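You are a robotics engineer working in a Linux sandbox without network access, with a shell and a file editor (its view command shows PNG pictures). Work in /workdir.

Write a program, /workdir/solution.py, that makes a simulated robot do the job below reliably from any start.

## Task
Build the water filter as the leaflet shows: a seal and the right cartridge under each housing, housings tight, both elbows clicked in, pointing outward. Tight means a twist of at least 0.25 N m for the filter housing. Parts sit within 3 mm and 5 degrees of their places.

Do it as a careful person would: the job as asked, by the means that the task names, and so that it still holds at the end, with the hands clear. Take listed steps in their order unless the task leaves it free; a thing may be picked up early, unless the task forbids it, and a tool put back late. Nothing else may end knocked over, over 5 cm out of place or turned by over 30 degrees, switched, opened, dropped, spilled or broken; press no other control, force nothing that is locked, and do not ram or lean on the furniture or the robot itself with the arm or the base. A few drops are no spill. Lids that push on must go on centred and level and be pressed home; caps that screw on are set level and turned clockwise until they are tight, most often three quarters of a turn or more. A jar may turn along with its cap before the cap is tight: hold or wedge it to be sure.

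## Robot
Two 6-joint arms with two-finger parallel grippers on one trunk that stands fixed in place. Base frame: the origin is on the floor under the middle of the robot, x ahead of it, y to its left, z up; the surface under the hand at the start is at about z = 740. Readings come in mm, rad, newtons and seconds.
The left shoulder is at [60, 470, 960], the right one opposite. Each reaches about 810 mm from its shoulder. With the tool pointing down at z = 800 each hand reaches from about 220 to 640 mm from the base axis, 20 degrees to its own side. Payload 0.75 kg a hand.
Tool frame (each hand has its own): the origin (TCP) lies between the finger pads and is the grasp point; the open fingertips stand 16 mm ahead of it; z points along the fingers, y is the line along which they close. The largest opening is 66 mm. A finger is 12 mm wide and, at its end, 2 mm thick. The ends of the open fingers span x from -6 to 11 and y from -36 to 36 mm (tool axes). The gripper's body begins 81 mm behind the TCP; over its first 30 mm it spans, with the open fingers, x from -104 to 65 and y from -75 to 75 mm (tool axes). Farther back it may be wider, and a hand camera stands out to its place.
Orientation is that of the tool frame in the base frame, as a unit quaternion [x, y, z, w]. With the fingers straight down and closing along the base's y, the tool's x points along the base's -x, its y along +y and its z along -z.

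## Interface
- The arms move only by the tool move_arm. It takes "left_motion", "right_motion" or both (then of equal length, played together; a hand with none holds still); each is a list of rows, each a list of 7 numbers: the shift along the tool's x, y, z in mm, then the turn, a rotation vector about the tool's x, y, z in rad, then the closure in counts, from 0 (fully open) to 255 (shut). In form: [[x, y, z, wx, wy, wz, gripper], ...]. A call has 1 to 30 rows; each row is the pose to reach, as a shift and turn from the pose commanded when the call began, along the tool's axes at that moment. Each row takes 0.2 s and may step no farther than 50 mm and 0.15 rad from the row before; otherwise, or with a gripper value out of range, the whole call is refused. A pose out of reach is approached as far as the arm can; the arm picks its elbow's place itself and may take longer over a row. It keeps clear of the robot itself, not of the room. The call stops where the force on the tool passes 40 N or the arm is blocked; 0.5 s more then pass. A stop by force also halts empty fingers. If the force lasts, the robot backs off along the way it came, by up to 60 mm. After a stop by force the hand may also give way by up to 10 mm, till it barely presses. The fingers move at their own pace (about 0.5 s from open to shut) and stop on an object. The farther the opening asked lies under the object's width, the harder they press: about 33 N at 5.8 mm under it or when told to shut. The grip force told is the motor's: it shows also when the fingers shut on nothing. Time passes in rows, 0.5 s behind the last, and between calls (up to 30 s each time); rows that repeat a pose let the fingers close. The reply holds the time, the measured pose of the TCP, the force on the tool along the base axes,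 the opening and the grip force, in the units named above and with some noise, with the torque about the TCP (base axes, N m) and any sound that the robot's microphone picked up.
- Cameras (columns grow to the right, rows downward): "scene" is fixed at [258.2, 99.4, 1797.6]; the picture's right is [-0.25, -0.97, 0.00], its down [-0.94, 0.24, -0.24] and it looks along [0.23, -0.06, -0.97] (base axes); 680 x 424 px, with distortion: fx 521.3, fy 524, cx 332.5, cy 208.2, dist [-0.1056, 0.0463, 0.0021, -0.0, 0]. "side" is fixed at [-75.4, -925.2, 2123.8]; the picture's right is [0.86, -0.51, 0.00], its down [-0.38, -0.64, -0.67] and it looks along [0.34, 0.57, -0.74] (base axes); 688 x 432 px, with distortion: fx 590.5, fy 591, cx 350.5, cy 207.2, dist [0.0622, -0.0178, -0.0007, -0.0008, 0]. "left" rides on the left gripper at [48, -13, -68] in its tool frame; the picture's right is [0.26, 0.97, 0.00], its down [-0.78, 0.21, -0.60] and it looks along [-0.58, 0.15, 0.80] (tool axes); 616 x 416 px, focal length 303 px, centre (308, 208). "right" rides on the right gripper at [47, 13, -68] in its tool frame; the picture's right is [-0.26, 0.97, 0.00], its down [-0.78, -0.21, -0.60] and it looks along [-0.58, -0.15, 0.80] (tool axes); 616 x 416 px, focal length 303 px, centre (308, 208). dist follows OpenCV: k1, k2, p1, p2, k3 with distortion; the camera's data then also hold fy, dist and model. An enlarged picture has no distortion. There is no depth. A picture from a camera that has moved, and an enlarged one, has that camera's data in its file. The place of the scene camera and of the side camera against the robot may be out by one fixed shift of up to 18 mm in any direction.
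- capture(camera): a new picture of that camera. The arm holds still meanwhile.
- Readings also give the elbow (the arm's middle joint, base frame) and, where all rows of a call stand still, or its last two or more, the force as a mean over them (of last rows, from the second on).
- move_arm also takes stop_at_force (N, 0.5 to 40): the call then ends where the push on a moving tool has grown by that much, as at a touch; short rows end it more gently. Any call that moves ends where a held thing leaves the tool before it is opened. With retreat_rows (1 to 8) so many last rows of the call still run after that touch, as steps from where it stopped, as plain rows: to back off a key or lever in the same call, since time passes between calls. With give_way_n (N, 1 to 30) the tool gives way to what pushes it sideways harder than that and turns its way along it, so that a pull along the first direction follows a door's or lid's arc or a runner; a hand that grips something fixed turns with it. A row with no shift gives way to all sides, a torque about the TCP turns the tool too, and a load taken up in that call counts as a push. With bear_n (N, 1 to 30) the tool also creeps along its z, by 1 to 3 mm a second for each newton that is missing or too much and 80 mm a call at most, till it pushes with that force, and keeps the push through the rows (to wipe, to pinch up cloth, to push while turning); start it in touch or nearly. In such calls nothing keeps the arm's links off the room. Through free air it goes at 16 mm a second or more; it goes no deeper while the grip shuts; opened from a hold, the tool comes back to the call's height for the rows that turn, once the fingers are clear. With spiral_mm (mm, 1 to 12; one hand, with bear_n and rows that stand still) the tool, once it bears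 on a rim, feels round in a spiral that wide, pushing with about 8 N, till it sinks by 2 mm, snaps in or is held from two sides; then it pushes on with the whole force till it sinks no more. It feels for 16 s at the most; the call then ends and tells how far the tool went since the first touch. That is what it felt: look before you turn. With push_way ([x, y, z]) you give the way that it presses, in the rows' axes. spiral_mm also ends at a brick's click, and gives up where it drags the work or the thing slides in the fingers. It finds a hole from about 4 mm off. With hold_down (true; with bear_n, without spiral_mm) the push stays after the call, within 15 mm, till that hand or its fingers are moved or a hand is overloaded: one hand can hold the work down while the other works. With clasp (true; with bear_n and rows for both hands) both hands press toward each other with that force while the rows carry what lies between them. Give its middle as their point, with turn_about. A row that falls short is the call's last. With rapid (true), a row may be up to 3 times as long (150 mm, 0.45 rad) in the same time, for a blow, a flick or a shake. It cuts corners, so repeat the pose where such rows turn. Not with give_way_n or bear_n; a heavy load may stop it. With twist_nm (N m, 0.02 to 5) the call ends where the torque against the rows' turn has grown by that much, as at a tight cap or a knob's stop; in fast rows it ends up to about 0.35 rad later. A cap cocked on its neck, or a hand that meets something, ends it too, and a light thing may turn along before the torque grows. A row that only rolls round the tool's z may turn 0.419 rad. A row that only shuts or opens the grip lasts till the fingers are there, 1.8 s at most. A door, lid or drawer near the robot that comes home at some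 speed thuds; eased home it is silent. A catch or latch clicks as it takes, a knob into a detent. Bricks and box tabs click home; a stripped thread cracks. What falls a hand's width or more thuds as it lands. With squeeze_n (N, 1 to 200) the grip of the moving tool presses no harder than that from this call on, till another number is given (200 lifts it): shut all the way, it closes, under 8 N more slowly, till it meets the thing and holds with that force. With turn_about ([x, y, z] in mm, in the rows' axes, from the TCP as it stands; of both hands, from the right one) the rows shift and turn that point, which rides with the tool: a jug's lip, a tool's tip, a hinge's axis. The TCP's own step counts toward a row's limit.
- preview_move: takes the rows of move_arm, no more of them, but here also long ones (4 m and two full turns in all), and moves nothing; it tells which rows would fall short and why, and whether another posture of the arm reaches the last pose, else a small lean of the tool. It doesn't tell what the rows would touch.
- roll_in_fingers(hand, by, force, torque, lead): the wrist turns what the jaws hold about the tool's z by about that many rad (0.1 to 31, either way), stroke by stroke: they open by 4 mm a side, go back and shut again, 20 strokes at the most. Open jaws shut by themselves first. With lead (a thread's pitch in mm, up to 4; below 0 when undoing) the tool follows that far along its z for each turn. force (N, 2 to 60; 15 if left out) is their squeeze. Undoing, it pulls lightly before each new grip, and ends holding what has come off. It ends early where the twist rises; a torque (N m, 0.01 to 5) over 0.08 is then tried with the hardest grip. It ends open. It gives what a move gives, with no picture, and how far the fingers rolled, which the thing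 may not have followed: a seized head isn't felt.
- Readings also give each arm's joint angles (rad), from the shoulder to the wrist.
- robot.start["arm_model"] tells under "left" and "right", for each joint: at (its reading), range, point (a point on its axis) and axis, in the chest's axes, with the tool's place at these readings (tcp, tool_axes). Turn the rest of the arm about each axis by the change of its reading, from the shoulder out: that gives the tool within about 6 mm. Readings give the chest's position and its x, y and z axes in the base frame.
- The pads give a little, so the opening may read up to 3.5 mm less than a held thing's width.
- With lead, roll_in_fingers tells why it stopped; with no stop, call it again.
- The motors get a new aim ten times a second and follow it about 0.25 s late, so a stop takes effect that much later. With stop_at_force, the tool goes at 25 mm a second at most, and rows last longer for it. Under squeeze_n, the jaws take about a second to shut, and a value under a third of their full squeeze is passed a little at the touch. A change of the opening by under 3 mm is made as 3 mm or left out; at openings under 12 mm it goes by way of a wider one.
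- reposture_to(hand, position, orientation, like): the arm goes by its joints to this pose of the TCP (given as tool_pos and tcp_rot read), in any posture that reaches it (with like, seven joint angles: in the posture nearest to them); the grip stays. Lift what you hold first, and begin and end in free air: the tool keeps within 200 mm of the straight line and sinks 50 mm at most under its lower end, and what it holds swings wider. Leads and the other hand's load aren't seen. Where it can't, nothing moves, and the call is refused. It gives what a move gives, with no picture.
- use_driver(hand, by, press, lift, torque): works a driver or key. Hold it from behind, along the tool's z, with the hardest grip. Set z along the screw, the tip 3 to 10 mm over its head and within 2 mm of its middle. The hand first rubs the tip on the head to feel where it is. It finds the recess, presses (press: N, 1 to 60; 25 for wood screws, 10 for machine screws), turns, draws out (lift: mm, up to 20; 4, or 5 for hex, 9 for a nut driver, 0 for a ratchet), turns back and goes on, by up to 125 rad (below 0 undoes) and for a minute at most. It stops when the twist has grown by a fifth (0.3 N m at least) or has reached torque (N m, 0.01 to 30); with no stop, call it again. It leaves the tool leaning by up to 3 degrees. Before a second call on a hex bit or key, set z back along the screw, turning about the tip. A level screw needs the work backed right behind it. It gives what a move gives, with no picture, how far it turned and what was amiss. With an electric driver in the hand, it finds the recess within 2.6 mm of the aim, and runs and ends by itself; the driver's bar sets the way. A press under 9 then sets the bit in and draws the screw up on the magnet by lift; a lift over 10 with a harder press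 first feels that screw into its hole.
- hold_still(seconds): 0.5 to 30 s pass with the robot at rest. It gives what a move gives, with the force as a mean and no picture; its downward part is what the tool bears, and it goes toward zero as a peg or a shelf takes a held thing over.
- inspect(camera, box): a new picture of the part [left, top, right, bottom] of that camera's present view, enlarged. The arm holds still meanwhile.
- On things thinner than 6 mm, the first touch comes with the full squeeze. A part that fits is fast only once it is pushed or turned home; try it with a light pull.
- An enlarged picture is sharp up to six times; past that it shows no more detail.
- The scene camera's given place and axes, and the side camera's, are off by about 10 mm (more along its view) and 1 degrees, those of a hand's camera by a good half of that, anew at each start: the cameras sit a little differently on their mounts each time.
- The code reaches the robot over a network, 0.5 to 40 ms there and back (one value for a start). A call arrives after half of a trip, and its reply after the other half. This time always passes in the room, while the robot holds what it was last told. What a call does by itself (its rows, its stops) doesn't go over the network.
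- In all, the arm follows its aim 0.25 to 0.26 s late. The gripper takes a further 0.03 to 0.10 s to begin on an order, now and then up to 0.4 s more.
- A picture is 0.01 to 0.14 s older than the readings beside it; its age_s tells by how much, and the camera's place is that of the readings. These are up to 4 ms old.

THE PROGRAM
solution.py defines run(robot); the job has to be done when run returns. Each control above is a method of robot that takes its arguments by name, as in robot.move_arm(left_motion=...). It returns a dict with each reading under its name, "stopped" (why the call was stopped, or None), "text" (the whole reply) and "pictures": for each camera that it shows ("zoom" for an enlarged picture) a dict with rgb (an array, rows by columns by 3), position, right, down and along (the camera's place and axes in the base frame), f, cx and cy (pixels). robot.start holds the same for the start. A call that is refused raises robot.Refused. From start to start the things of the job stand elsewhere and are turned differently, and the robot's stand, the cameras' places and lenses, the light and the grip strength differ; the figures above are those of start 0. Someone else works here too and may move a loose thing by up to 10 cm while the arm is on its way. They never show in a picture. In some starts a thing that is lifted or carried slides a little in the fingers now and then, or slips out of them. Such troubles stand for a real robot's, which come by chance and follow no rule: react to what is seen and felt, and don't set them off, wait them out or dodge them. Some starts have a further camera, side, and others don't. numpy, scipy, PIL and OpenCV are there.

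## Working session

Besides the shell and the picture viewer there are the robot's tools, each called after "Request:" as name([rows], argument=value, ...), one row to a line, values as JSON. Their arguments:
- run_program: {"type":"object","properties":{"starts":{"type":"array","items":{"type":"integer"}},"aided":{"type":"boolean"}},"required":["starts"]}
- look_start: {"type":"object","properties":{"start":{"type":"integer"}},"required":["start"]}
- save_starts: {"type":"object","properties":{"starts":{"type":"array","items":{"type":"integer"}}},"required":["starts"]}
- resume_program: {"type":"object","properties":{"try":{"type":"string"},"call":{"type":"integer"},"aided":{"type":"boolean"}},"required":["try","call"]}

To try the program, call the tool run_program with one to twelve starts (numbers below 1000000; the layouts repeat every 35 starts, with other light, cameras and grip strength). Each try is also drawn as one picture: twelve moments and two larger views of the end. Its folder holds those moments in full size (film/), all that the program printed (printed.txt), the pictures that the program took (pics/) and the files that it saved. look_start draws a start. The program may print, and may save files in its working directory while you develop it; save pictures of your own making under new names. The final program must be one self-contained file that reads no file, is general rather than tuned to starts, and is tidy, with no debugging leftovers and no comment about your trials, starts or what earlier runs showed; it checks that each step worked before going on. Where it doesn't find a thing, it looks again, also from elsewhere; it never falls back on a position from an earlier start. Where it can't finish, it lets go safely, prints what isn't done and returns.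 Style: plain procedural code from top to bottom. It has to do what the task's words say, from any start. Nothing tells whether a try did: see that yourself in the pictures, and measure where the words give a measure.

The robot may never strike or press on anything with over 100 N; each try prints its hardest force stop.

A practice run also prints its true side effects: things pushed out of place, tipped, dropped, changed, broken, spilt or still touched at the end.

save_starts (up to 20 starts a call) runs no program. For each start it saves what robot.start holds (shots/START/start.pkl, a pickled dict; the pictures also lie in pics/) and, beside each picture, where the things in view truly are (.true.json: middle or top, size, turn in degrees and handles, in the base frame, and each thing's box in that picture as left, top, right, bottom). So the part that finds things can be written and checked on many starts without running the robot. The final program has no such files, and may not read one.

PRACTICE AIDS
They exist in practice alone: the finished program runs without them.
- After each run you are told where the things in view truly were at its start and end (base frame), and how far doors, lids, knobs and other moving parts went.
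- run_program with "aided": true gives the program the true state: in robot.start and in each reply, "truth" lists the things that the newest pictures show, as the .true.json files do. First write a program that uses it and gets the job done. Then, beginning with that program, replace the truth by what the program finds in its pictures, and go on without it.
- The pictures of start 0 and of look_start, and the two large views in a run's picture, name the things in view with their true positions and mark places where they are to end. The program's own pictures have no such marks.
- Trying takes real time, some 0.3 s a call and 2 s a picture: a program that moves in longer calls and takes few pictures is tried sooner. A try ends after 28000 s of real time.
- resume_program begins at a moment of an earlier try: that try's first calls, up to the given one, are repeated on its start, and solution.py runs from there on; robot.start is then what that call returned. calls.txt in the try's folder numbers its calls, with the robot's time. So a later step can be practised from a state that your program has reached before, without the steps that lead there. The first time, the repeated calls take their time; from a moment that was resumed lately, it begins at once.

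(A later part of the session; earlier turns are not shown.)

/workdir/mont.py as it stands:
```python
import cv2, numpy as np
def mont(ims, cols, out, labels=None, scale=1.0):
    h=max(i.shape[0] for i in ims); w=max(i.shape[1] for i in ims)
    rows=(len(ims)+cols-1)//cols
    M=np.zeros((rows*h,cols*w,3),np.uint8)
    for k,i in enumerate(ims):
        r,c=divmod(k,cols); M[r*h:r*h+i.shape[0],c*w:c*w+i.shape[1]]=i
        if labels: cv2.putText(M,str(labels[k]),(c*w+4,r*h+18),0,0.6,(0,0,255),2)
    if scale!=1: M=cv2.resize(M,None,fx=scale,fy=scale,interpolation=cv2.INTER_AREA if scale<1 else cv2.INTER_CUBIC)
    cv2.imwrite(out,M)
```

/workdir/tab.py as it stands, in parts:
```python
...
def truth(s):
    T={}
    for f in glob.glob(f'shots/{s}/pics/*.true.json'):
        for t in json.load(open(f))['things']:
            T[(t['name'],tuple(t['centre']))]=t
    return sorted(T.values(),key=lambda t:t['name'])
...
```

```bash
cd /workdir && cat src/30_vision.py && cat dv.py && cat k2.py
```

```text
# ---------------------------------------------------------------- cameras and outline fitting

def as_view(picture, T=None):
    """A picture with its lens data; T replaces the camera pose that came with it."""
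    if T is None:
        U, _, V = np.linalg.svd(np.array([picture["right"], picture["down"], picture["along"]]).T)
        T = pose(picture["position"], U @ V)
    dist = picture.get("dist")
    return Record(T=T, f=np.array([picture["f"], picture.get("fy", picture["f"])], float),
                  centre=np.array([picture["cx"], picture["cy"]]) - 0.5,
                  dist=None if dist is None else np.array(dist, float),
                  rgb=np.asarray(picture["rgb"], np.float32), channels={}, hidden=None)


def pixel(view, points):
    """Pixels of points given in the camera's own frame."""
    x = points[..., :2] / np.maximum(points[..., 2:], 1.0)
    if view.dist is not None:
        k1, k2, p1, p2, k3 = view.dist
        a, b = x[..., 0], x[..., 1]
        r = np.minimum(a * a + b * b, 1.5)
        gain = 1 + r * (k1 + r * (k2 + r * k3))
        x = np.stack([a * gain + 2 * p1 * a * b + p2 * (r + 2 * a * a),
                      b * gain + p1 * (r + 2 * b * b) + 2 * p2 * a * b], -1)
    return x * view.f + view.centre


def project(view, points):
    return pixel(view, apply(inv(view.T), points))


def at_height(view, pixels, z):
    """Where the rays through these pixels meet the level z."""
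    x = (np.asarray(pixels, float) - view.centre) / view.f
    if view.dist is not None:
        x = cv2.undistortPoints(x.reshape(-1, 1, 2), np.eye(3), view.dist).reshape(x.shape)
    ray = np.concatenate([x, np.ones_like(x[..., :1])], -1) @ view.T[:3, :3].T
    return view.T[:3, 3] + ray * (z - view.T[2, 3]) / ray[..., 2:]


def in_picture(view, u, margin=3):
    size = np.array(view.rgb.shape[1::-1])
    return ((u > margin) & (u < size - 1 - margin)).all(-1)


def sample(image, u):
    """Image values at (fractional) pixels."""
    flat = u.reshape(-1, 2).astype(np.float32)
    grid = np.pad(flat, ((0, -len(flat) % 512 + 512), (0, 0))).reshape(-1, 512, 2)
    values = cv2.remap(image, grid, None, cv2.INTER_LINEAR, borderMode=cv2.BORDER_REPLICATE)
    return values.reshape((-1,) + image.shape[2:])[:len(flat)].reshape(u.shape[:-1] + image.shape[2:])


def channel(view, colour):
    """An image that is high on things of this colour."""
    if colour not in view.channels:
        r, g, b = np.moveaxis(cv2.GaussianBlur(view.rgb, (0, 0), 0.7), 2, 0)
        grey = (r + g + b) / 3
        if colour == "blue":
            image = (b - r) / (0.5 * (b + r) + 90)
        elif colour == "red":
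            image = (r - g) / (0.5 * (r + g) + 90)
        elif colour == "orange":
            image = (r - b) / (0.5 * (r + b) + 90)
        elif colour == "white":
            image = np.log(np.minimum(np.minimum(r, g), b) + 120) * 1.6
        else:
            image = -np.log(np.maximum(np.maximum(r, g), b) + 60) * 1.2
        view.channels[colour] = image.astype(np.float32)
    return view.channels[colour]


def hulls(view, M, pieces):
    """For each convex piece at pose M (camera frame): its outline's corners, own and in pixels."""
    result = []
    for piece in pieces:
        seen = apply(M, piece)
        if seen[:, 2].min() < 8:
            continue
        u = pixel(view, seen)
        order = cv2.convexHull(u.astype(np.float32), clockwise=False, returnPoints=False)[:, 0]
        if len(order) > 2:
            result.append((piece[order], u[order], seen[order, 2]))
    return result


def covered(u, corners, margin=0.0):
    """Which pixels lie within a convex outline, grown by the margin."""
    edge = unit(np.roll(corners, -1, 0) - corners)
    normal = np.stack([edge[:, 1], -edge[:, 0]], 1)
    return (u @ normal.T - (corners * normal).sum(1)).max(1) < margin


def silhouette(view, M, pieces, count=160):
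    """Points on the outer outline of convex pieces, with their outward normals in the picture."""
    shapes = hulls(view, M, pieces)
    points, normals = [np.zeros((0, 3))], [np.zeros((0, 2))]
    if shapes:
        extent = np.ptp(np.clip(np.concatenate([s[1] for s in shapes]), 0, 700), axis=0)
        spacing = max(2 * extent.sum() / count, 0.7)
    for k, (own, u, depth) in enumerate(shapes):
        step = np.roll(u, -1, 0) - u
        run = np.r_[0, np.cumsum(norm(step))]
        along = np.arange(spacing / 2, run[-1], spacing)
        i = np.searchsorted(run, along, "right") - 1
        j = (i + 1) % len(u)
        t = (along - run[i]) / (run[i + 1] - run[i])
        normal = unit(np.stack([step[i, 1], -step[i, 0]], 1))
        outside = u[i] + t[:, None] * step[i] + 0.6 * normal
        keep = in_picture(view, outside)
        for other, shape in enumerate(shapes):
            if other != k:
                keep &= ~covered(outside, shape[1])
        t = t * depth[i] / (t * depth[i] + (1 - t) * depth[j])
        points.append((own[i] + t[:, None] * (own[j] - own[i]))[keep])
        normals.append(normal[keep])
    return np.concatenate(points), np.concatenate(normals)


def crease(view, M, marks):
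    """The same for fixed edges; each mark is a point, its tangent and the way to the low side."""
    seen = apply(M, marks[:, 0])
    u = pixel(view, seen)
    tangent, low = (pixel(view, seen + 0.1 * marks[:, k] @ M[:3, :3].T) - u for k in (1, 2))
    normal = unit(np.stack([tangent[:, 1], -tangent[:, 0]], 1))
    normal *= np.sign((normal * low).sum(1))[:, None]
    keep = (seen[:, 2] > 8) & in_picture(view, u)
    return marks[keep, 0], normal[keep]


def round_marks(centre, radius, n, sign=1):
    out = circle(1, 0, n)
    return np.stack([centre + radius * out, np.cross(UP, out), sign * out], 1)


def straight_marks(a, b, low, n):
    a, b = np.array(a, float), np.array(b, float)
    t = (np.arange(n)[:, None] + 0.5) / n
    return np.stack([a + (b - a) * t, np.tile(unit(b - a), (n, 1)), np.tile(low, (n, 1))], 1)


def torus_marks(M, radius, tube, n=64):
    """Inner and outer outline of a ring as the camera sees it."""
    middle = circle(radius, tube, n)
    tangent = np.cross(UP, circle(1, 0, n))
    across = unit(np.cross(tangent, middle - inv(M)[:3, 3]))
    return np.concatenate([np.stack([middle + s * tube * across, tangent, s * across], 1) for s in (1, -1)])


def outline(view, M, model, count=160):
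    """Edge points of a model at pose M (camera frame) that nothing known hides."""
    if model.torus:
        points, normals = crease(view, M, torus_marks(M, *model.torus))
    elif model.marks is not None:
        points, normals = crease(view, M, model.marks)
    else:
        points, normals = silhouette(view, M, model.pieces, count)
    u = pixel(view, apply(M, points))
    if view.hidden is not None and len(u):
        keep = sample(view.hidden, u) > apply(M, points)[:, 2]
        points, normals, u = points[keep], normals[keep], u[keep]
    return points, normals, u


def edge_offsets(view, model, u, normals, spread):
    """Distance along each normal to the likeliest edge, and how clear that edge is (0 to 1)."""
    reach = int(2.5 * spread + 3)
    s = np.arange(-reach, reach + 0.01, 0.5)
    profile = sample(channel(view, model.colour), u[:, None] + normals[:, None] * s[None, :, None])
    fall = profile[:, :-2] - profile[:, 2:]
    fall = np.abs(fall) if model.either_way else np.maximum(fall, 0)
    s = s[1:-1]
    best = (fall ** 2 / (1 + fall / (4 * model.contrast)) * np.exp(-s ** 2 / (2 * spread ** 2))).argmax(1)
    weight = fall ** 2 * (np.abs(s[None] - s[best][:, None]) <= 1.6)
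    strength = fall[np.arange(len(best)), best]
    return (weight * s).sum(1) / (weight.sum(1) + 1e-12), strength ** 2 / (strength ** 2 + model.contrast ** 2)


def edge_terms(view, T, model, spread):
    """Edge offsets of a model at pose T, their change with the model's own twist, and weights."""
    M = inv(view.T) @ T
    points, normals, u = outline(view, M, model)
    if len(points) < 4:
        return np.zeros(0), np.zeros((0, 6)), np.zeros(0)
    offsets, clear = edge_offsets(view, model, u, normals, spread)
    seen = apply(M, points)
    grad = np.stack([((pixel(view, seen + 0.01 * axis) - u) * normals).sum(1) / 0.01 for axis in M[:3, :3].T], 1)
    return offsets, np.hstack([grad, np.cross(points, grad)]), clear


def fit_pose(views, model, T, shift, turn, spreads=(8, 6, 4, 3, 2, 1.5, 1.2)):
    """Fits a model's outline to the views, from pose T.

    shift and turn say how far T may be off along and about the base axes. The result holds the
    pose, the share of the outline that lies on clear edges, and the information of the fit.
    """
    prior = 1 / np.r_[np.broadcast_to(shift, 3), np.broadcast_to(turn, 3)] ** 2
    start = T
    for spread in spreads:
        terms = [edge_terms(view, T, model, spread) for view in views]
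        offsets, J, clear = (np.concatenate(column) for column in zip(*terms))
        if len(offsets) < 12:
            return Record(T=start, share=0.0, count=0, info=np.zeros((6, 6)))
        J = J @ np.kron(np.eye(2), T[:3, :3].T)
        moved = np.r_[T[:3, 3] - start[:3, 3], rotvec(T[:3, :3] @ start[:3, :3].T)]
        x = np.zeros(6)
        for k in range(6):
            scale = spread * (1.0 if k < 2 else 0.5)
            weight = clear / (1 + ((offsets - J @ x) / scale) ** 2) ** 2 / spread ** 2
            info = J.T @ (J * weight[:, None])
            x = np.linalg.solve(info + np.diag(prior), J.T @ (weight * offsets) - prior * moved)
        T = pose(T[:3, 3] + x[:3], rot(x[3:]) @ T[:3, :3])
    good = (np.abs(offsets - J @ x) < spreads[-1]) & (clear > 0.35)
    return Record(T=T, share=good.mean(), count=int(good.sum()), info=info)


def edge_field(view, model, blur=1.0):
    """Direction in which the model's channel falls, of length near 1 on clear edges."""
    image = cv2.GaussianBlur(channel(view, model.colour), (0, 0), blur)
    field = -np.dstack([cv2.Sobel(image, cv2.CV_32F, 1, 0), cv2.Sobel(image, cv2.CV_32F, 0, 1)]) / 8
    return field / (norm(field)[..., None] + model.contrast / 2)


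def best_shift(view, model, T, reach):
    """The pose near T, moved across the line of sight, whose outline meets the most edges."""
    M = inv(view.T) @ T
    _, normals, u = outline(view, M, model)
    if len(u) < 12:
        return T
    field = edge_field(view, model, 1.5)
    if view.hidden is not None:
        field = field * (view.hidden > M[2, 3])[..., None]
    field = np.pad(field, ((reach, reach), (reach, reach), (0, 0)))
    side = 2 * reach + 1
    score = np.zeros((side, side), np.float32)
    for (x, y), normal in zip(np.round(u).astype(int), normals.astype(np.float32)):
        match = field[y:y + side, x:x + side] @ normal
        score += (np.abs(match) if model.either_way else np.maximum(match, 0)) ** 3
    step = np.array(np.unravel_index(score.argmax(), score.shape))[::-1] - reach
    before, after = (view.T[:3, :3] @ np.r_[(p - view.centre) / view.f, 1] for p in (u.mean(0), u.mean(0) + step))
    return turned(T, align(before, after), view.T[:3, 3])


def make_model(colour, pieces=(), marks=None, torus=None, contrast=0.04, either_way=False):
    return Record(colour=colour, pieces=list(pieces), marks=marks, torus=torus, contrast=contrast,
                  either_way=either_way)
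import sys; sys.path.insert(0,'/workdir')
exec(open('/workdir/src/10_geom.py').read())
import pickle
from mont import mont
np.set_printoptions(precision=2,suppress=True,linewidth=200)
exec(open('/workdir/src/30_vision.py').read())
def draw(v,T,model,im=None,col=(0,255,0),z=1):
    if im is None: im=cv2.resize(np.ascontiguousarray(v.rgb[:,:,::-1]).astype(np.uint8),None,fx=z,fy=z,interpolation=cv2.INTER_CUBIC)
    _,n,u=outline(v,inv(v.T)@T,model)
    for p in u: cv2.circle(im,tuple(np.round(((p+.5)*z-.5)*16).astype(int)),12,col,-1,cv2.LINE_AA,4)
    return im
def shapefit(mk,g,free,items,spreads=(4,3,2,2,1.5,1.5,1.2,1.2,1.2)):
    """items: [views,T,shift,turn]; fits shape parameters with the poses marginalised"""
    g=np.array(g,float)
    for sp in spreads:
        H=np.eye(len(free))*0.3;b=np.zeros(len(free)); rs=[]
        for it in items:
            vs,T,sh,tu=it[:4]; m=mk(g,*it[4:]); T=it[1]=fit_pose(vs,m,T,sh,tu,(sp*1.5,sp,sp)).T
            D=[];J=[];G=[];W=[]
            for v in vs:
                d,j,c=edge_terms(v,T,m,sp); M=inv(v.T)@T; P,n,u=outline(v,M,m)
                if len(d)==0: continue
                cols=[]
                for k in free:
                    g2=g.copy(); g2[k]+=0.2; m2=mk(g2,*it[4:]); _,n2,u2=outline(v,M,m2,1500) if not m2.torus else outline(v,M,m2)
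                    i=(norm(u[:,None]-u2[None])+20*(1-n@n2.T)).argmin(1); cols.append(np.clip(((u2[i]-u)*n2[i]).sum(1)/0.2,-1.5*v.f[0]/M[2,3]*2,1.5*v.f[0]/M[2,3]*2))
                D.append(d);J.append(j@np.kron(np.eye(2),T[:3,:3].T));G.append(np.array(cols).T);W.append(c/(1+(d/sp)**2)**2)
            d,J,G,w=map(np.concatenate,(D,J,G,W))
            A=np.linalg.inv(J.T@(J*w[:,None])+np.diag(1/np.r_[np.broadcast_to(sh,3),np.broadcast_to(tu,3)]**2)); G=G-J@(A@(J.T@(G*w[:,None])))
            H+=G.T@(G*w[:,None]); b+=G.T@(w*d); rs.append(np.sqrt((w*d*d).sum()/w.sum()))
        g[free]+=np.linalg.solve(H,b)
    print(g,np.array(rs)); return g
import numpy as np, cv2, pickle
from scipy.spatial.transform import Rotation
SIDE={'left':-1.0,'right':1.0}
UPPER,FORE,HAND,CRANK=305.853,300.0,199.744,0.19595
LOW=np.array([-3.05,-1.81,0.2,-3.05,0.0,-3.05]); HIGH=np.array([3.05,1.22,3.1,3.05,2.19,3.05])
def unit(v):
    v=np.asarray(v,float); return v/np.linalg.norm(v,axis=-1,keepdims=True)
def rot(v):
    v=np.asarray(v,float); return Rotation.from_rotvec(v.reshape(-1,3)).as_matrix().reshape(v.shape[:-1]+(3,3))
def rotvec(R): return Rotation.from_matrix(R).as_rotvec()
def spin(axis,a):
    a=np.asarray(a,float); R=np.zeros(a.shape+(3,3)); i,j=(axis+1)%3,(axis+2)%3
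    R[...,axis,axis]=1; R[...,i,i]=R[...,j,j]=np.cos(a); R[...,j,i]=np.sin(a); R[...,i,j]=-np.sin(a)
    return R
def pose(p,R=np.eye(3)):
    p=np.asarray(p,float); T=np.zeros(np.broadcast_shapes(p.shape[:-1],R.shape[:-2])+(4,4)); T[...,:3,:3]=R; T[...,:3,3]=p; T[...,3,3]=1; return T
def inv(T): return np.linalg.inv(T)
def shoulder(h): return np.array([60.,-470*SIDE[h],960])
def chain(h,q):
    q=np.asarray(q,float); s=SIDE[h]
    R1=spin(2,s*q[...,0]); E=shoulder(h)+UPPER*(R1@spin(1,q[...,1]+CRANK))[...,2]
    R3=R1@spin(1,q[...,1]+q[...,2]-np.pi/2); W=E+FORE*R3[...,0]
    R4=R3@spin(0,s*q[...,3]); R=R4@spin(1,q[...,4])@spin(0,s*q[...,5])@spin(1,np.pi/2)
    axes=np.stack([s*R1[...,2],R1[...,1],R1[...,1],s*R3[...,0],R4[...,1],s*R[...,2]],-2)
    return pose(W+HAND*R[...,2],R),E,W,axes
def fk(h,q): return chain(h,q)[0]
def jacobian(h,q):
    T,E,W,A=chain(h,q); S=shoulder(h)
    return np.vstack([np.cross(A,T[:3,3]-np.array([S,S,E,W,W,W])).T,A.T])
def ik(h,T):
    s=SIDE[h]; w=T[...,:3,3]-HAND*T[...,:3,2]-shoulder(h)
    r=np.hypot(w[...,0],w[...,1]); d=np.hypot(r,w[...,2])
    bend=np.arccos(np.clip((d*d-UPPER**2-FORE**2)/(2*UPPER*FORE),-1,1))
    a1=np.arctan2(w[...,1],w[...,0]); q3=bend+CRANK
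    q2=np.arctan2(r,w[...,2])-np.arctan2(FORE*np.sin(bend),UPPER+FORE*np.cos(bend))-CRANK
    M=np.swapaxes(spin(2,a1)@spin(1,q2+q3-np.pi/2),-1,-2)@T[...,:3,:3]@spin(1,-np.pi/2)
    return np.stack([s*a1,q2,q3,s*np.arctan2(M[...,1,0],-M[...,2,0]),np.arccos(np.clip(M[...,0,0],-1,1)),s*np.arctan2(M[...,0,1],M[...,0,2])],-1)
def weight_torque(h,q):
    T,E,W,A=chain(h,q); S=shoulder(h)
    pts=[(1,S+0.7*(E-S),0.8),(2,E+0.35*(W-E),0.35),(3,E+.85*(W-E),0.45),(4,W+47*T[:3,2],0.15),(5,T[:3,:3]@[-15,0,-120]+T[:3,3],0.7)]
    P=[S,S,E,W,W,W]
    return np.array([sum(A[i]@np.cross(p-P[i],[0,0,-9.81e-3*m]) for k,p,m in pts if k>=i) for i in range(6)])
DOWN=np.diag([-1.,1,-1])
def tool_axes(tilt,az,roll=0.0): return spin(2,az)@spin(1,-np.asarray(tilt))@DOWN@spin(2,roll)
def rpose(r,h): return pose(r[h+'_tool_pos'],Rotation.from_quat(r[h+'_tcp_rot']).as_matrix())
def rq(r,h): return np.array(r[h+'_joint angles'])[[0,1,3,4,5,6]]
def row(T0,T,g):
    D=inv(T0)@T
    return [float(x) for x in np.r_[D[:3,3],rotvec(D[:3,:3])]]+[g]
```

View /workdir/start0/pics/000_scene.png

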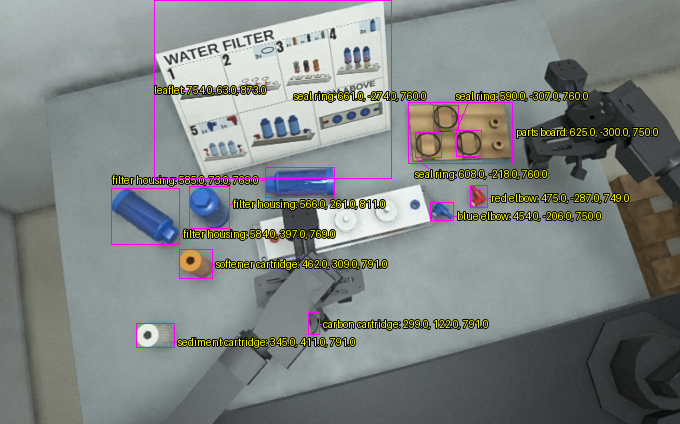

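```bash
cd /workdir && cat vis.py && cat t8.py && cat solution.py && ls v runs runs/008_start0 runs/008_start0/pics && cat tab.py mont.py
```

```text
from kin import *
def view(p):
    U,_,V=np.linalg.svd(np.array([p['right'],p['down'],p['along']]).T)
    return dict(T=pose(p['position'],U@V),f=np.array([p['f'],p.get('fy',p['f'])]),c=np.array([p['cx'],p['cy']])-0.5,dist=p.get('dist'),rgb=p['rgb'].astype(np.float32))
def inv(T): return pose(-T[:3,:3].T@T[:3,3],T[:3,:3].T)
def app(T,X): return np.asarray(X,float)@T[:3,:3].T+T[:3,3]
def pix(v,Xc):
    x=Xc[...,:2]/np.maximum(Xc[...,2:],1.0)
    if v['dist'] is not None:
        k1,k2,p1,p2,k3=v['dist']; a,b=x[...,0],x[...,1]; r=a*a+b*b; g=1+r*(k1+r*(k2+r*k3))
        x=np.stack([a*g+2*p1*a*b+p2*(r+2*a*a),b*g+p1*(r+2*b*b)+2*p2*a*b],-1)
    return x*v['f']+v['c']
def project(v,X): return pix(v,app(inv(v['T']),X))
def ray(v,u):
    x=(np.asarray(u,float)-v['c'])/v['f']
    if v['dist'] is not None:
        x=cv2.undistortPoints(x.reshape(-1,1,2),np.eye(3),np.array(v['dist'],float)).reshape(x.shape)
    d=np.concatenate([x,np.ones(x.shape[:-1]+(1,))],-1)@v['T'][:3,:3].T
    return d/np.linalg.norm(d,axis=-1,keepdims=True)
def at_height(v,u,z):
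    d=ray(v,u); C=v['T'][:3,3]
    return C+d*(z-C[2])/d[...,2:]
def twist(x): return pose(x[:3],rv(x[3:]))
# samples: point, tangent, direction toward the low side of the channel
def circle(c,r,n,sign=1):
    a=(np.arange(n)+.5)*2*np.pi/n; o=np.stack([np.cos(a),np.sin(a),0*a],1)
    return np.stack([c+r*o,np.stack([-o[:,1],o[:,0],0*a],1),sign*o],1)
def segment(a,b,out,n):
    a,b=np.array(a,float),np.array(b,float); t=(np.arange(n)[:,None]+.5)/n
    return np.stack([a+(b-a)*t,np.tile(unit(b-a),(n,1)),np.tile(out,(n,1))],1)
def sample(img,u):
    s=u.shape[:-1]
    return cv2.remap(img,u.reshape(s[0],-1,2).astype(np.float32),None,cv2.INTER_LINEAR,borderMode=cv2.BORDER_REPLICATE).reshape(s+img.shape[2:])
def lines(v,M,S):
    P=app(M,S[:,0]); u=pix(v,P)
    t=pix(v,P+0.1*S[:,1]@M[:3,:3].T)-u; o=pix(v,P+0.1*S[:,2]@M[:3,:3].T)-u
    n=np.stack([t[:,1],-t[:,0]],1); n/=np.linalg.norm(n,axis=1,keepdims=True)+1e-12
    n*=np.sign((n*o).sum(1))[:,None]
    h,w=v['rgb'].shape[:2]
    ok=(P[:,2]>10)&(u[:,0]>3)&(u[:,1]>3)&(u[:,0]<w-4)&(u[:,1]<h-4)
    return u,n,ok
def edge_offsets(ch,u,n,sig,floor):
    L=int(2.5*sig+3); s=np.arange(-L,L+.01,0.5)
    pr=sample(ch,u[:,None]+n[:,None]*s[None,:,None])
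    g=np.maximum(pr[:,:-2]-pr[:,2:],0); s=s[1:-1]
    w=g**2/(1+g/(4*floor))*np.exp(-s**2/(2*sig**2))
    k=w.argmax(1); near=np.abs(s[None]-s[k][:,None])<=1.6
    g2=g**2*near
    d=(g2*s).sum(1)/(g2.sum(1)+1e-12)
    st=g[np.arange(len(k)),k]
    return d,st**2/(st**2+floor**2)
def draw(v,M,S,col=(0,255,0),im=None,z=1):
    if im is None: im=cv2.resize(np.ascontiguousarray(v['rgb'][:,:,::-1]).astype(np.uint8),None,fx=z,fy=z,interpolation=cv2.INTER_CUBIC)
    u,n,ok=lines(v,M,S)
    for p in u[ok]: cv2.circle(im,tuple(np.round(((p+.5)*z-.5)*16).astype(int)),12,col,-1,cv2.LINE_AA,4)
    return im
def white(rgb): return cv2.GaussianBlur(np.log(rgb.min(2)+25),(0,0),0.7)
def manifold(g):
    L,W,PY,PR,PI,PZ,BY,BR,BZ,SR,SZ=g
    S=[segment([s*W,-L,0],[s*W,L,0],[s,0,0],70) for s in(-1,1)]+[segment([-W,s*L,0],[W,s*L,0],[0,s,0],24) for s in(-1,1)]
    for s in(-1,1): S+=[circle([0,s*PY,PZ],PR,20,-1)]
    for s in(-1,0,1): S+=[circle([0,s*BY,BZ],BR,30)]+[circle([0,s*BY,SZ],SR,10)]
    return np.concatenate(S)
def fit(v,ch,S,M,sigs,floor=0.04,mask=None,prior=(20,20,20,.1,.1,.1)):
    M0=M.copy(); tot=np.zeros(6); pr=1/np.array(prior)**2
    for sig in sigs:
        u,n,ok=lines(v,M,S)
        if mask is not None: ok&=sample(mask,u[:,None])[:,0]<0.1
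        Sx,u,n=S[ok],u[ok],n[ok]
        d,w=edge_offsets(ch,u,n,sig,floor)
        J=np.stack([((pix(v,app(M@twist(e*h),Sx[:,0]))-u)*n).sum(1)/h for e,h in zip(np.eye(6),[.01]*3+[1e-4]*3)],1)
        x=np.zeros(6)
        for _ in range(6):
            r=d-J@x; ww=w/(1+(r/(0.35*sig))**2)**2
            H=J.T@(J*ww[:,None])/(0.5*sig)**2+np.diag(pr)
            x=np.linalg.solve(H,J.T@(ww*d)/(0.5*sig)**2-pr*tot)
        M=M@twist(x); tot+=x
    return M,dict(r=d-J@x,w=ww,ok=ok,J=J,u=u,n=n,d=d,H=H)
def shift_search(v,ch,S,M,R=50,mask=None,blur=1.5):
    u,n,ok=lines(v,M,S); u,n=u[ok][::2],n[ok][::2]
    c=cv2.GaussianBlur(ch,(0,0),blur); G=np.dstack([cv2.Sobel(c,cv2.CV_32F,1,0),cv2.Sobel(c,cv2.CV_32F,0,1)])/8
    if mask is not None: G*=(1-mask)[...,None]
    G/=np.linalg.norm(G,axis=2,keepdims=True)+0.02
    G=np.pad(G,((R,R),(R,R),(0,0))); sc=np.zeros((2*R+1,2*R+1),np.float32)
    for (x,y),nn in zip(np.round(u).astype(int),n):
        a=-G[y:y+2*R+1,x:x+2*R+1]@nn.astype(np.float32); sc+=np.maximum(a,0)**3
    k=np.array(np.unravel_index(sc.argmax(),sc.shape))[::-1]-R
    c0=u.mean(0); a=unit(np.r_[(c0-v['c'])/v['f'],1]); b=unit(np.r_[(c0+k-v['c'])/v['f'],1])
    return pose([0,0,0],rv(np.cross(a,b)))@M,sc.max()/len(u)
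from k2 import *
from scipy.optimize import least_squares
np.set_printoptions(precision=2,suppress=True,linewidth=200)
g,D=pickle.load(open('cal1.pkl','rb'))
def twist(x): return pose(x[:3],rot(x[3:]))
def fuse(h,r):
    q=rq(r,h); T=rpose(r,h); C=fk(h,q); J=jacobian(h,q)
    w=np.r_[[1/.15]*3,[1/.0015]*3]
    A=np.vstack([J*w[:,None],np.eye(6)/.0007]); b=np.r_[np.r_[T[:3,3]-C[:3,3],rotvec(T[:3,:3]@C[:3,:3].T)]*w,np.zeros(6)]
    return q+np.linalg.lstsq(A,b,rcond=None)[0]
for run in('005_start0','005_start6'):
    O=[dict(h=d[5],r=d[4][0],Tc=d[2],M=d[3]) for d in D if d[0]==run and d[1]>4]
    Man=[d[7] for d in D if d[0]==run][0]; X0={}
    for h in SIDE:
        X=[inv(fk(h,fuse(h,o['r'])))@o['Tc'] for o in O if o['h']==h]
        X0[h]=pose(np.mean([x[:3,3] for x in X],0),Rotation.from_matrix([x[:3,:3] for x in X]).mean().as_matrix())
        print(h,X0[h][:3,3],np.round(X0[h][:3,:3].T*100,2).tolist(),np.std([x[:3,3] for x in X],0),1000*np.std([rotvec(x[:3,:3]@X0[h][:3,:3].T) for x in X],0))
    for mode in('joints','fused','pic','mean'):
        for o in O:
            h=o['h']; o['q']={'joints':rq(o['r'],h),'fused':fuse(h,o['r']),'pic':ik(h,o['Tc']@inv(X0[h]))}.get(mode); 
            if o['q'] is None: o['q']=(fuse(h,o['r'])+ik(h,o['Tc']@inv(X0[h])))/2
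            o['g']=weight_torque(h,o['q'])
        def res(x,show=False):
            W=Man@twist([x[0],x[1],x[2],0,0,x[3]/1000]); R=[]
            for o in O:
                y=x[10:22] if o['h']=='left' else x[22:34]
                T=fk(o['h'],o['q']+(y[:6]+x[4:10]*o['g'])/1000)
                Tc=T@X0[o['h']]@twist(np.r_[y[6:9],y[9:12]/1000])
                P=Tc@o['M']; R.append(np.r_[P[:3,3]-W[:3,3],100*rotvec(P[:3,:3]@W[:3,:3].T)])
            R=np.array(R)
            return R if show else np.r_[R.ravel(),x*0.01]
        x=np.zeros(34)
        for it in range(3):
            r=res(x); J=np.stack([(res(x+.1*e)-r)*10 for e in np.eye(34)],1); x-=np.linalg.lstsq(J,r,rcond=None)[0]
        print(run,mode,res(x,True).std(0),Man[:3,3]+x[:3],'flex',x[4:10])
import sys,os; sys.path.insert(0,'/workdir')
from k2 import *
np.set_printoptions(precision=2,suppress=True,linewidth=200)
def run(robot):
    last=robot.start; log=[]
    qc={h:ik(h,pose(np.array(last[h+'_tool_pos'])+[0,0,8],DOWN)) for h in SIDE}
    def go(h,T,g=0,hold=3):
        nonlocal last
        q=ik(h,T); assert np.abs(fk(h,q)-T).max()<0.1 and q[4]>0.25,(q,T)
        n=int(np.abs(q-qc[h]).max()/0.06)+1; qs=[qc[h]+(q-qc[h])*k/n for k in range(n+1)]
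        for i in range(0,n,16):
            rows=[row(fk(h,qs[i]),fk(h,x),g) for x in qs[i+1:i+17]]
            last=robot.move_arm(**{h+'_motion':rows+[rows[-1]]*(hold if i+16>=n else 0)})
            assert not last['stopped'],last['stopped']
        qc[h]=q; print(h,q,1000*(rq(last,h)-q),last[h+'_gripper_width'])
    def cap(c,tag):
        p=list(robot.capture(camera=c)['pictures'].values())[0]; log.append((tag,c,p,last)); return p
    def zoom(c,p,X,mm,tag):
        d=np.array(X,float)-p['position']; z=d@p['along']; u=np.array([p['cx']+p['f']*(d@p['right'])/z,p['cy']+p['f']*(d@p['down'])/z]); w=mm*p['f']/z
        H,W=p['rgb'].shape[:2]; u=np.clip(u,[w,w*.66],[W-w,H-w*.66])
        log.append((tag,c,robot.inspect(camera=c,box=[int(u[0]-w),int(u[1]-w*.66),int(u[0]+w),int(u[1]+w*.66)])['pictures']['zoom'],last))
    go('left',pose([330,640,1050],tool_axes(0,.3)))
    sc=robot.start['pictures']['scene']
    go('right',pose([330,-230,930],tool_axes(0.5,1.0)))
    p=cap('right','a')
    zoom('right',p,[475,-287,749],45,'red'); zoom('right',p,[454,-206,749],45,'blue'); zoom('right',p,[481,-146,777],30,'port'); zoom('right',p,[480,-83,790],45,'boss')
    go('right',pose([350,-150,870],tool_axes(0.45,0.6)))
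    p=cap('right','b'); zoom('right',p,[481,-146,777],30,'port'); zoom('right',p,[480,-83,790],45,'boss');zoom('right',p,[585,20,769],65,'mouth')
    go('right',pose([450,-330,950],tool_axes(0.2,0.3)))
    p=cap('right','c'); zoom('right',p,[590,-307,760],65,'ring')
    go('right',pose([400,-200,1050],tool_axes(0.2,0.3)))
    for g in (0,64,128,192,255):
        go('right',pose([400,-200,1050],tool_axes(0.2,0.3)),g,6); cap('right','fing%d'%g)
    for roll in (0,np.pi/2):
      go('right',pose([380,-20,1150],tool_axes(np.pi/2,np.pi/2+.15,roll)))
      zoom('scene',sc,[395,-110,1150],200,'grip'); zoom('scene',sc,[385,-50,1150],90,'grip')
    go('right',pose([330,-640,1050],tool_axes(0,-.3)))
    for X,mm in (([566,261,830],90),([584,397,769],120),([462,309,810],60),([345,411,810],60),([754,63,873],300),([585,73,769],110),([625,-300,750],150),([465,-246,749],75),([480,0,776],200)):
        zoom('scene',sc,X,mm,'sz'); 
    sd=robot.start['pictures']['side']
    for X,mm in (([566,261,811],130),([462,309,790],100),([754,63,873],330),([480,0,776],200),([625,-300,750],150)): zoom('side',sd,X,mm,'side')
    pickle.dump(log,open('log.pkl','wb'))
runs:
003_start0
004_start0
005_start0
005_start6
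006_start6
007_start6
008_start0

runs/008_start0:
calls.txt
film
film.png
log.pkl
pics
printed.txt
solution.py

runs/008_start0/pics:
000_left.json
000_left.png
000_right.json
000_right.png
000_scene.json
000_scene.png
000_side.json
000_side.png
007_right.json
007_right.png
008_zoom.json
008_zoom.png
009_zoom.json
009_zoom.png
010_zoom.json
010_zoom.png
011_zoom.json
011_zoom.png
015_right.json
015_right.png
016_zoom.json
016_zoom.png
017_zoom.json
017_zoom.png
018_zoom.json
018_zoom.png
020_right.json
020_right.png
021_zoom.json
021_zoom.png
025_right.json
025_right.png
027_right.json
027_right.png
030_right.json
030_right.png
032_right.json
032_right.png
034_right.json
034_right.png
040_zoom.json
040_zoom.png
041_zoom.json
041_zoom.png
045_zoom.json
045_zoom.png
046_zoom.json
046_zoom.png
050_zoom.json
050_zoom.png
051_zoom.json
051_zoom.png
052_zoom.json
052_zoom.png
053_zoom.json
053_zoom.png
054_zoom.json
054_zoom.png
055_zoom.json
055_zoom.png
056_zoom.json
056_zoom.png
057_zoom.json
057_zoom.png
058_zoom.json
058_zoom.png
059_zoom.json
059_zoom.png
060_zoom.json
060_zoom.png
061_zoom.json
061_zoom.png
062_zoom.json
062_zoom.png
063_zoom.json
063_zoom.png

v:
a.png
b.png
sc0.png
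sc1.png
sc2.png
sc3.png
import json,glob,pickle,numpy as np
def truth(s):
    T={}
    for f in glob.glob(f'shots/{s}/pics/*.true.json'):
        for t in json.load(open(f))['things']:
            T[(t['name'],tuple(t['centre']))]=t
    return sorted(T.values(),key=lambda t:t['name'])
if __name__=='__main__':
  for s in range(37):
    T=truth(s)
    o=[]
    for t in T:
        if t['name'] in('seal ring','leaflet'): continue
        c=t['centre']
        n={'filter housing':'H','blue elbow':'Eb','red elbow':'Er','parts board':'B','carbon cartridge':'Cc','sediment cartridge':'Cw','softener cartridge':'Co'}.get(t['name'],t['name'])
        o.append(f"{n}({c[0]:.0f},{c[1]:.0f}"+(f",{c[2]:.0f}" if n[0]=='E' or n=='Cc' else '')+(f" y{t['yaw']:.0f}" if t['tilt'] or n=='B' else '')+(f" t{t['tilt']}" if t['tilt'] not in (0,90) else '')+")")
    L=[t for t in T if t['name']=='leaflet']
    print(s,' '.join(o),'L',(L[0]['centre'][:2],L[0]['yaw']) if L else None)
import cv2, numpy as np
def mont(ims, cols, out, labels=None, scale=1.0):
    h=max(i.shape[0] for i in ims); w=max(i.shape[1] for i in ims)
    rows=(len(ims)+cols-1)//cols
    M=np.zeros((rows*h,cols*w,3),np.uint8)
    for k,i in enumerate(ims):
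        r,c=divmod(k,cols); M[r*h:r*h+i.shape[0],c*w:c*w+i.shape[1]]=i
        if labels: cv2.putText(M,str(labels[k]),(c*w+4,r*h+18),0,0.6,(0,0,255),2)
    if scale!=1: M=cv2.resize(M,None,fx=scale,fy=scale,interpolation=cv2.INTER_AREA if scale<1 else cv2.INTER_CUBIC)
    cv2.imwrite(out,M)
```

```bash
cd /workdir && python -c "
from tab import truth
import json
t=truth(0)
for x in t: print(json.dumps(x)[:400])
"; ls shots/0 shots/0/pics; python - <<'E'
import pickle
s=pickle.load(open('/workdir/shots/0/start.pkl','rb'))
print([k for k in s])
print({k:(v if k!='rgb' else v.shape) for k,v in s['pictures']['scene'].items()})
E
```

```text
{"name": "blue elbow", "centre": [454.0, -206.0, 750.0], "size": [34.0, 18.0, 44.0], "yaw": 124.0, "tilt": 90, "foot_top_z": [738.0, 762.0]}
{"name": "carbon cartridge", "centre": [299.0, 122.0, 791.0], "size": [42.0, 40.0, 102.0], "yaw": 134.0, "tilt": 0, "foot_top_z": [740.0, 842.0], "box": [295, 0, 365, 34]}
{"name": "filter housing", "centre": [585.0, 73.0, 769.0], "size": [58.0, 58.0, 142.0], "yaw": 110.0, "tilt": 90, "foot_top_z": [740.0, 798.0], "box": [176, 208, 294, 271]}
{"name": "filter housing", "centre": [566.0, 261.0, 811.0], "size": [58.0, 58.0, 142.0], "yaw": -72.0, "tilt": 0, "foot_top_z": [740.0, 882.0], "box": [354, 216, 421, 327]}
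{"name": "filter housing", "centre": [584.0, 397.0, 769.0], "size": [58.0, 58.0, 142.0], "yaw": -106.0, "tilt": 90, "foot_top_z": [740.0, 798.0], "box": [475, 270, 492, 294]}
{"name": "leaflet", "centre": [754.0, 63.0, 873.0], "size": [420.0, 193.0, 265.0], "yaw": -88.0, "tilt": 0, "foot_top_z": [740.0, 1005.0], "box": [59, 259, 369, 416]}
{"name": "parts board", "centre": [625.0, -300.0, 750.0], "size": [220.0, 130.0, 21.0], "yaw": -101.0, "tilt": 0, "foot_top_z": [740.0, 761.0]}
{"name": "red elbow", "centre": [475.0, -287.0, 749.0], "size": [34.0, 18.0, 44.0], "yaw": -68.0, "tilt": 90, "foot_top_z": [739.0, 758.0]}
{"name": "seal ring", "centre": [608.0, -218.0, 760.0], "size": [57.0, 56.0, 4.0], "yaw": -101.0, "tilt": 0, "foot_top_z": [758.0, 762.0]}
{"name": "seal ring", "centre": [590.0, -307.0, 760.0], "size": [57.0, 56.0, 4.0], "yaw": -101.0, "tilt": 0, "foot_top_z": [758.0, 762.0]}
{"name": "seal ring", "centre": [661.0, -274.0, 760.0], "size": [57.0, 56.0, 4.0], "yaw": -101.0, "tilt": 0, "foot_top_z": [758.0, 762.0]}
{"name": "sediment cartridge", "centre": [345.0, 411.0, 791.0], "size": [42.0, 40.0, 102.0], "yaw": 98.0, "tilt": 0, "foot_top_z": [740.0, 842.0], "box": [545, 77, 616, 150]}
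{"name": "softener cartridge", "centre": [462.0, 309.0, 791.0], "size": [42.0, 40.0, 102.0], "yaw": 166.0, "tilt": 0, "foot_top_z": [740.0, 842.0], "box": [418, 161, 488, 212]}
shots/0:
pics
start.pkl

shots/0/pics:
000_left.json
000_left.png
000_left.true.json
000_right.json
000_right.png
000_right.true.json
000_scene.json
000_scene.png
000_scene.true.json
000_side.json
000_side.png
000_side.true.json
['stopped', 'text', 'time_s', 'left_tool_pos', 'left_tcp_rot', 'left_wrist_force', 'left_wrist_torque', 'left_gripper_width', 'left_grasp_force', 'left_joint angles', 'left_elbow', 'right_tool_pos', 'right_tcp_rot', 'right_wrist_force', 'right_wrist_torque', 'right_gripper_width', 'right_grasp_force', 'right_joint angles', 'right_elbow', 'chest position', 'chest axes', 'pictures', 'arm_model']
{'position': array([ 258.2,   99.4, 1797.6]), 'right': array([-0.2471, -0.969 ,  0.    ]), 'down': array([-0.9404,  0.2398, -0.241 ]), 'along': array([ 0.2335, -0.0596, -0.9705]), 'f': 521.3, 'cx': 332.5, 'cy': 208.2, 'fy': 524.0, 'dist': array([-0.1056,  0.0463,  0.0021, -0.    ,  0.    ]), 'model': 'radial', 'age_s': 0.12, 'rgb': (424, 680, 3)}
```

```bash
cd /workdir && python tab.py && python - <<'E'
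import cv2,glob
from mont import mont
ims=[cv2.imread('runs/008_start0/pics/%03d_%s.png'%x) for x in [(7,'right'),(15,'right'),(54,'zoom'),(58,'zoom'),(61,'zoom'),(25,'right')]]
mont(ims,3,'v/a.png')
E
```

```text
0 Eb(454,-206,750 y124) Cc(299,122,791) H(585,73 y110) H(566,261) H(584,397 y-106) B(625,-300 y-101) Er(475,-287,749 y-68) Cw(345,411) Co(462,309) L ([754.0, 63.0], -88.0)
1 Eb(742,-331,749 y122) Cc(433,275,791) H(606,138) H(586,270 y143) H(544,408) B(541,-330 y-88) Er(592,-525,749 y-12) Cw(427,496) Co(389,357) L None
2 Eb(519,-392,749 y-69) Cc(447,352,791) H(586,123 y-67) H(620,389) H(689,386 y-65) Er(384,-290,749 y143) Cw(414,430) Co(540,444) L None
3 Eb(401,-455,749 y-10) Cc(347,276,791) H(581,166 y-96) H(612,311) H(505,404) B(639,-360 y-92) Er(333,-325,749 y14) Cw(380,394) Co(468,316) L None
4 Eb(528,-472,762 y48) Cc(372,215,791) H(645,211 y45) H(595,328 y159) H(668,458 y8) B(575,-377 y-90) Er(330,-323,749 y74) Cw(465,328) Co(371,285) L None
5 Eb(628,-490,749 y15) Cc(561,303,791) H(610,147 y-61) H(663,295) H(521,414) Er(529,-468,749 y-92) Cw(330,320) Co(398,297) L None
6 Eb(410,-432,749 y149) Cc(501,268,791) H(677,181) H(577,220) H(677,397) B(576,-346 y-88) Er(314,-362,749 y97) Cw(523,384) Co(446,336) L None
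7 Eb(422,-567,749 y7) Cc(598,50,791) H(630,165 y-118) H(578,257) H(594,409 y-90) B(515,-388 y-87) Er(434,-491,749 y21) Cw(422,303) Co(386,197) L None
8 Eb(696,-312,749 y19) Cc(365,268,791) H(602,158 y132) H(658,280) H(633,400 y3) B(500,-384 y-103) Er(395,-444,749 y-150) Cw(424,391) Co(518,284) L None
9 Eb(624,-336,751 y-145) Cc(436,363,791) H(623,253 y-59) H(592,402 y-105) H(583,538) B(567,-247 y-111) Er(487,-348,753 y-142) Cw(276,469) Co(350,350) L None
10 Eb(435,-456,749 y-8) Cc(497,230,791) H(584,119 y-27) H(655,309) H(647,432 y55) B(545,-320 y-88) Er(474,-527,749 y118) Cw(324,392) Co(398,349) L None
11 Eb(722,-475,749 y28) Cc(523,278,791) H(562,134 y140) H(636,270 y115) H(629,434 y6) B(510,-327 y-99) Er(478,-509,749 y19) Cw(373,378) Co(436,234) L None
12 Eb(675,-293,749 y54) Cc(483,308,791) H(590,179 y-60) H(607,309 y32) H(623,432 y-41) B(465,-330 y-117) Er(383,-430,752 y-154) Cw(350,391) Co(464,381) L None
13 Eb(705,-421,749 y-71) Cc(355,133,791) H(616,58 y119) H(587,279 y-171) H(647,412 y80) B(517,-367 y-99) Er(520,-485,753 y-88) Cw(452,325) Co(379,263) L None
14 Eb(694,-503,754 y162) Cc(343,57,791) H(577,95 y161) H(566,248 y-127) H(572,353 y-115) Er(419,-490,749 y-58) Cw(426,375) Co(441,292) L None
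15 Eb(566,-371,752 y111) Cc(491,353,791) H(624,204 y98) H(652,356 y50) H(547,521) B(583,-247 y-95) Er(420,-261,749 y10) Cw(462,472) Co(364,407) L None
16 Eb(549,-493,749 y144) Cc(462,244,791) H(585,123 y-39) H(600,300) H(552,407) B(644,-305 y-71) Er(373,-289,749 y-89) Cw(430,373) Co(343,228) L None
17 Eb(706,-363,749 y162) Cc(302,151,791) H(594,160 y-158) H(626,302 y76) H(612,411 y-160) B(597,-331 y-90) Er(460,-536,749 y29) Cw(335,411) Co(479,258) L None
18 Eb(667,-326,749 y-41) Cc(324,311,791) H(602,125 y-39) H(574,353) H(582,441) B(546,-326 y-97) Er(534,-399,757 y-175) Cw(489,525) Co(487,298) L None
19 Eb(557,-347,753 y-19 t107) Cc(374,270,791) H(602,185 y-72) H(655,391) H(672,475 y33) B(503,-230 y-85) Er(697,-428,749 y133) Cw(508,509) Co(406,471) L None
20 Eb(735,-387,749 y-150) Cc(371,174,791) H(594,188 y-166) H(567,274 y3) H(646,390 y121) B(471,-365 y-88) Er(397,-467,753 y150) Cw(420,416) Co(343,237) L None
21 Eb(611,-465,751 y28 t98) Cc(331,133,791) H(608,195 y43) H(564,311) H(648,454 y126) B(612,-346 y-77) Er(439,-271,749 y-179) Cw(374,361) Co(468,333) L None
22 Eb(657,-441,749 y61) Cc(396,166,791) H(568,83 y-82) H(611,258 y136) H(623,382 y178) B(518,-350 y-98) Er(435,-428,752 y-139 t97) Cw(434,419) Co(409,265) L None
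23 Eb(705,-358,755 y18 t113) Cc(439,192,791) H(655,172 y99) H(633,307) H(625,448) Er(740,-443,749 y-162) Cw(456,461) Co(422,282) L None
24 Eb(501,-443,749 y31) Cc(472,336,791) H(568,203 y106) H(595,345) H(660,399 y-63) B(574,-274 y-88) Er(415,-391,749 y59) Cw(461,484) Co(396,329) L None
25 Eb(395,-391,749 y-75) Cc(287,54,791) H(615,-112 y98) H(655,124) H(639,293) B(577,-463 y-89) Er(398,-532,749 y136) Cw(513,263) Co(424,245) L None
26 Eb(451,-491,749 y-118) Cc(521,178,791) H(640,158 y75) H(688,249) H(601,344 y-151) B(581,-380 y-87) Er(344,-495,749 y-84) Cw(403,291) Co(490,246) L None
27 Eb(571,-441,752 y-87 t87) Cc(310,130,791) H(588,144 y-68) H(602,314 y-176) H(619,466 y52) B(543,-321 y-82) Er(393,-507,749 y23) Cw(424,442) Co(358,281) L None
28 Eb(774,-402,749 y-77) Cc(588,258,791) H(679,194 y-69) H(616,338) H(692,453 y-121) B(501,-289 y-104) Er(568,-461,749 y9) Cw(513,339) Co(442,338) L None
29 Eb(676,-326,749 y85) Cc(355,356,791) H(596,118 y127) H(578,339 y124) H(673,385) B(525,-228 y-90) Er(468,-380,749 y-39) Cw(399,467) Co(541,458) L None
30 Eb(629,-373,749 y159) Cc(374,236,791) H(597,245) H(583,382 y-95) H(534,527) B(557,-216 y-85) Er(488,-342,749 y37) Cw(434,589) Co(350,443) L None
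31 Eb(650,-373,750 y93 t96) Cc(465,267,791) H(597,164 y-172) H(603,286 y-153) H(570,469 y137) B(584,-301 y-101) Er(439,-531,749 y-33) Cw(302,385) Co(438,349) L None
32 Eb(719,-427,749 y-100) Cc(486,216,791) H(626,145 y-33) H(656,275) H(667,416 y177) B(568,-437 y-90) Er(584,-549,756 y-49 t106) Cw(560,279) Co(487,291) L None
33 Eb(541,-525,749 y81) Cc(344,50,791) H(571,170 y-78) H(595,295) H(626,391 y-148) B(649,-323 y-62) Er(725,-418,751 y32 t98) Cw(440,379) Co(310,218) L ([757.0, 71.0], -85.0)
34 Eb(672,-494,750 y-31 t97) Cc(353,179,791) H(633,151 y-79) H(573,236 y-109) H(642,461 y-168) B(632,-370 y-87) Er(450,-299,749 y-157) Cw(397,390) Co(522,342) L None
35 Eb(454,-206,750 y124) Cc(299,121,791) H(585,73 y110) H(566,261) H(584,397 y-106) Er(475,-287,749 y-68) Cw(345,411) Co(462,308) L None
36 Eb(742,-331,749 y122) Cc(433,275,791) H(606,138) H(586,270 y143) H(544,408) B(541,-330 y-88) Er(592,-525,749 y-12) Cw(427,496) Co(389,357) L None
```

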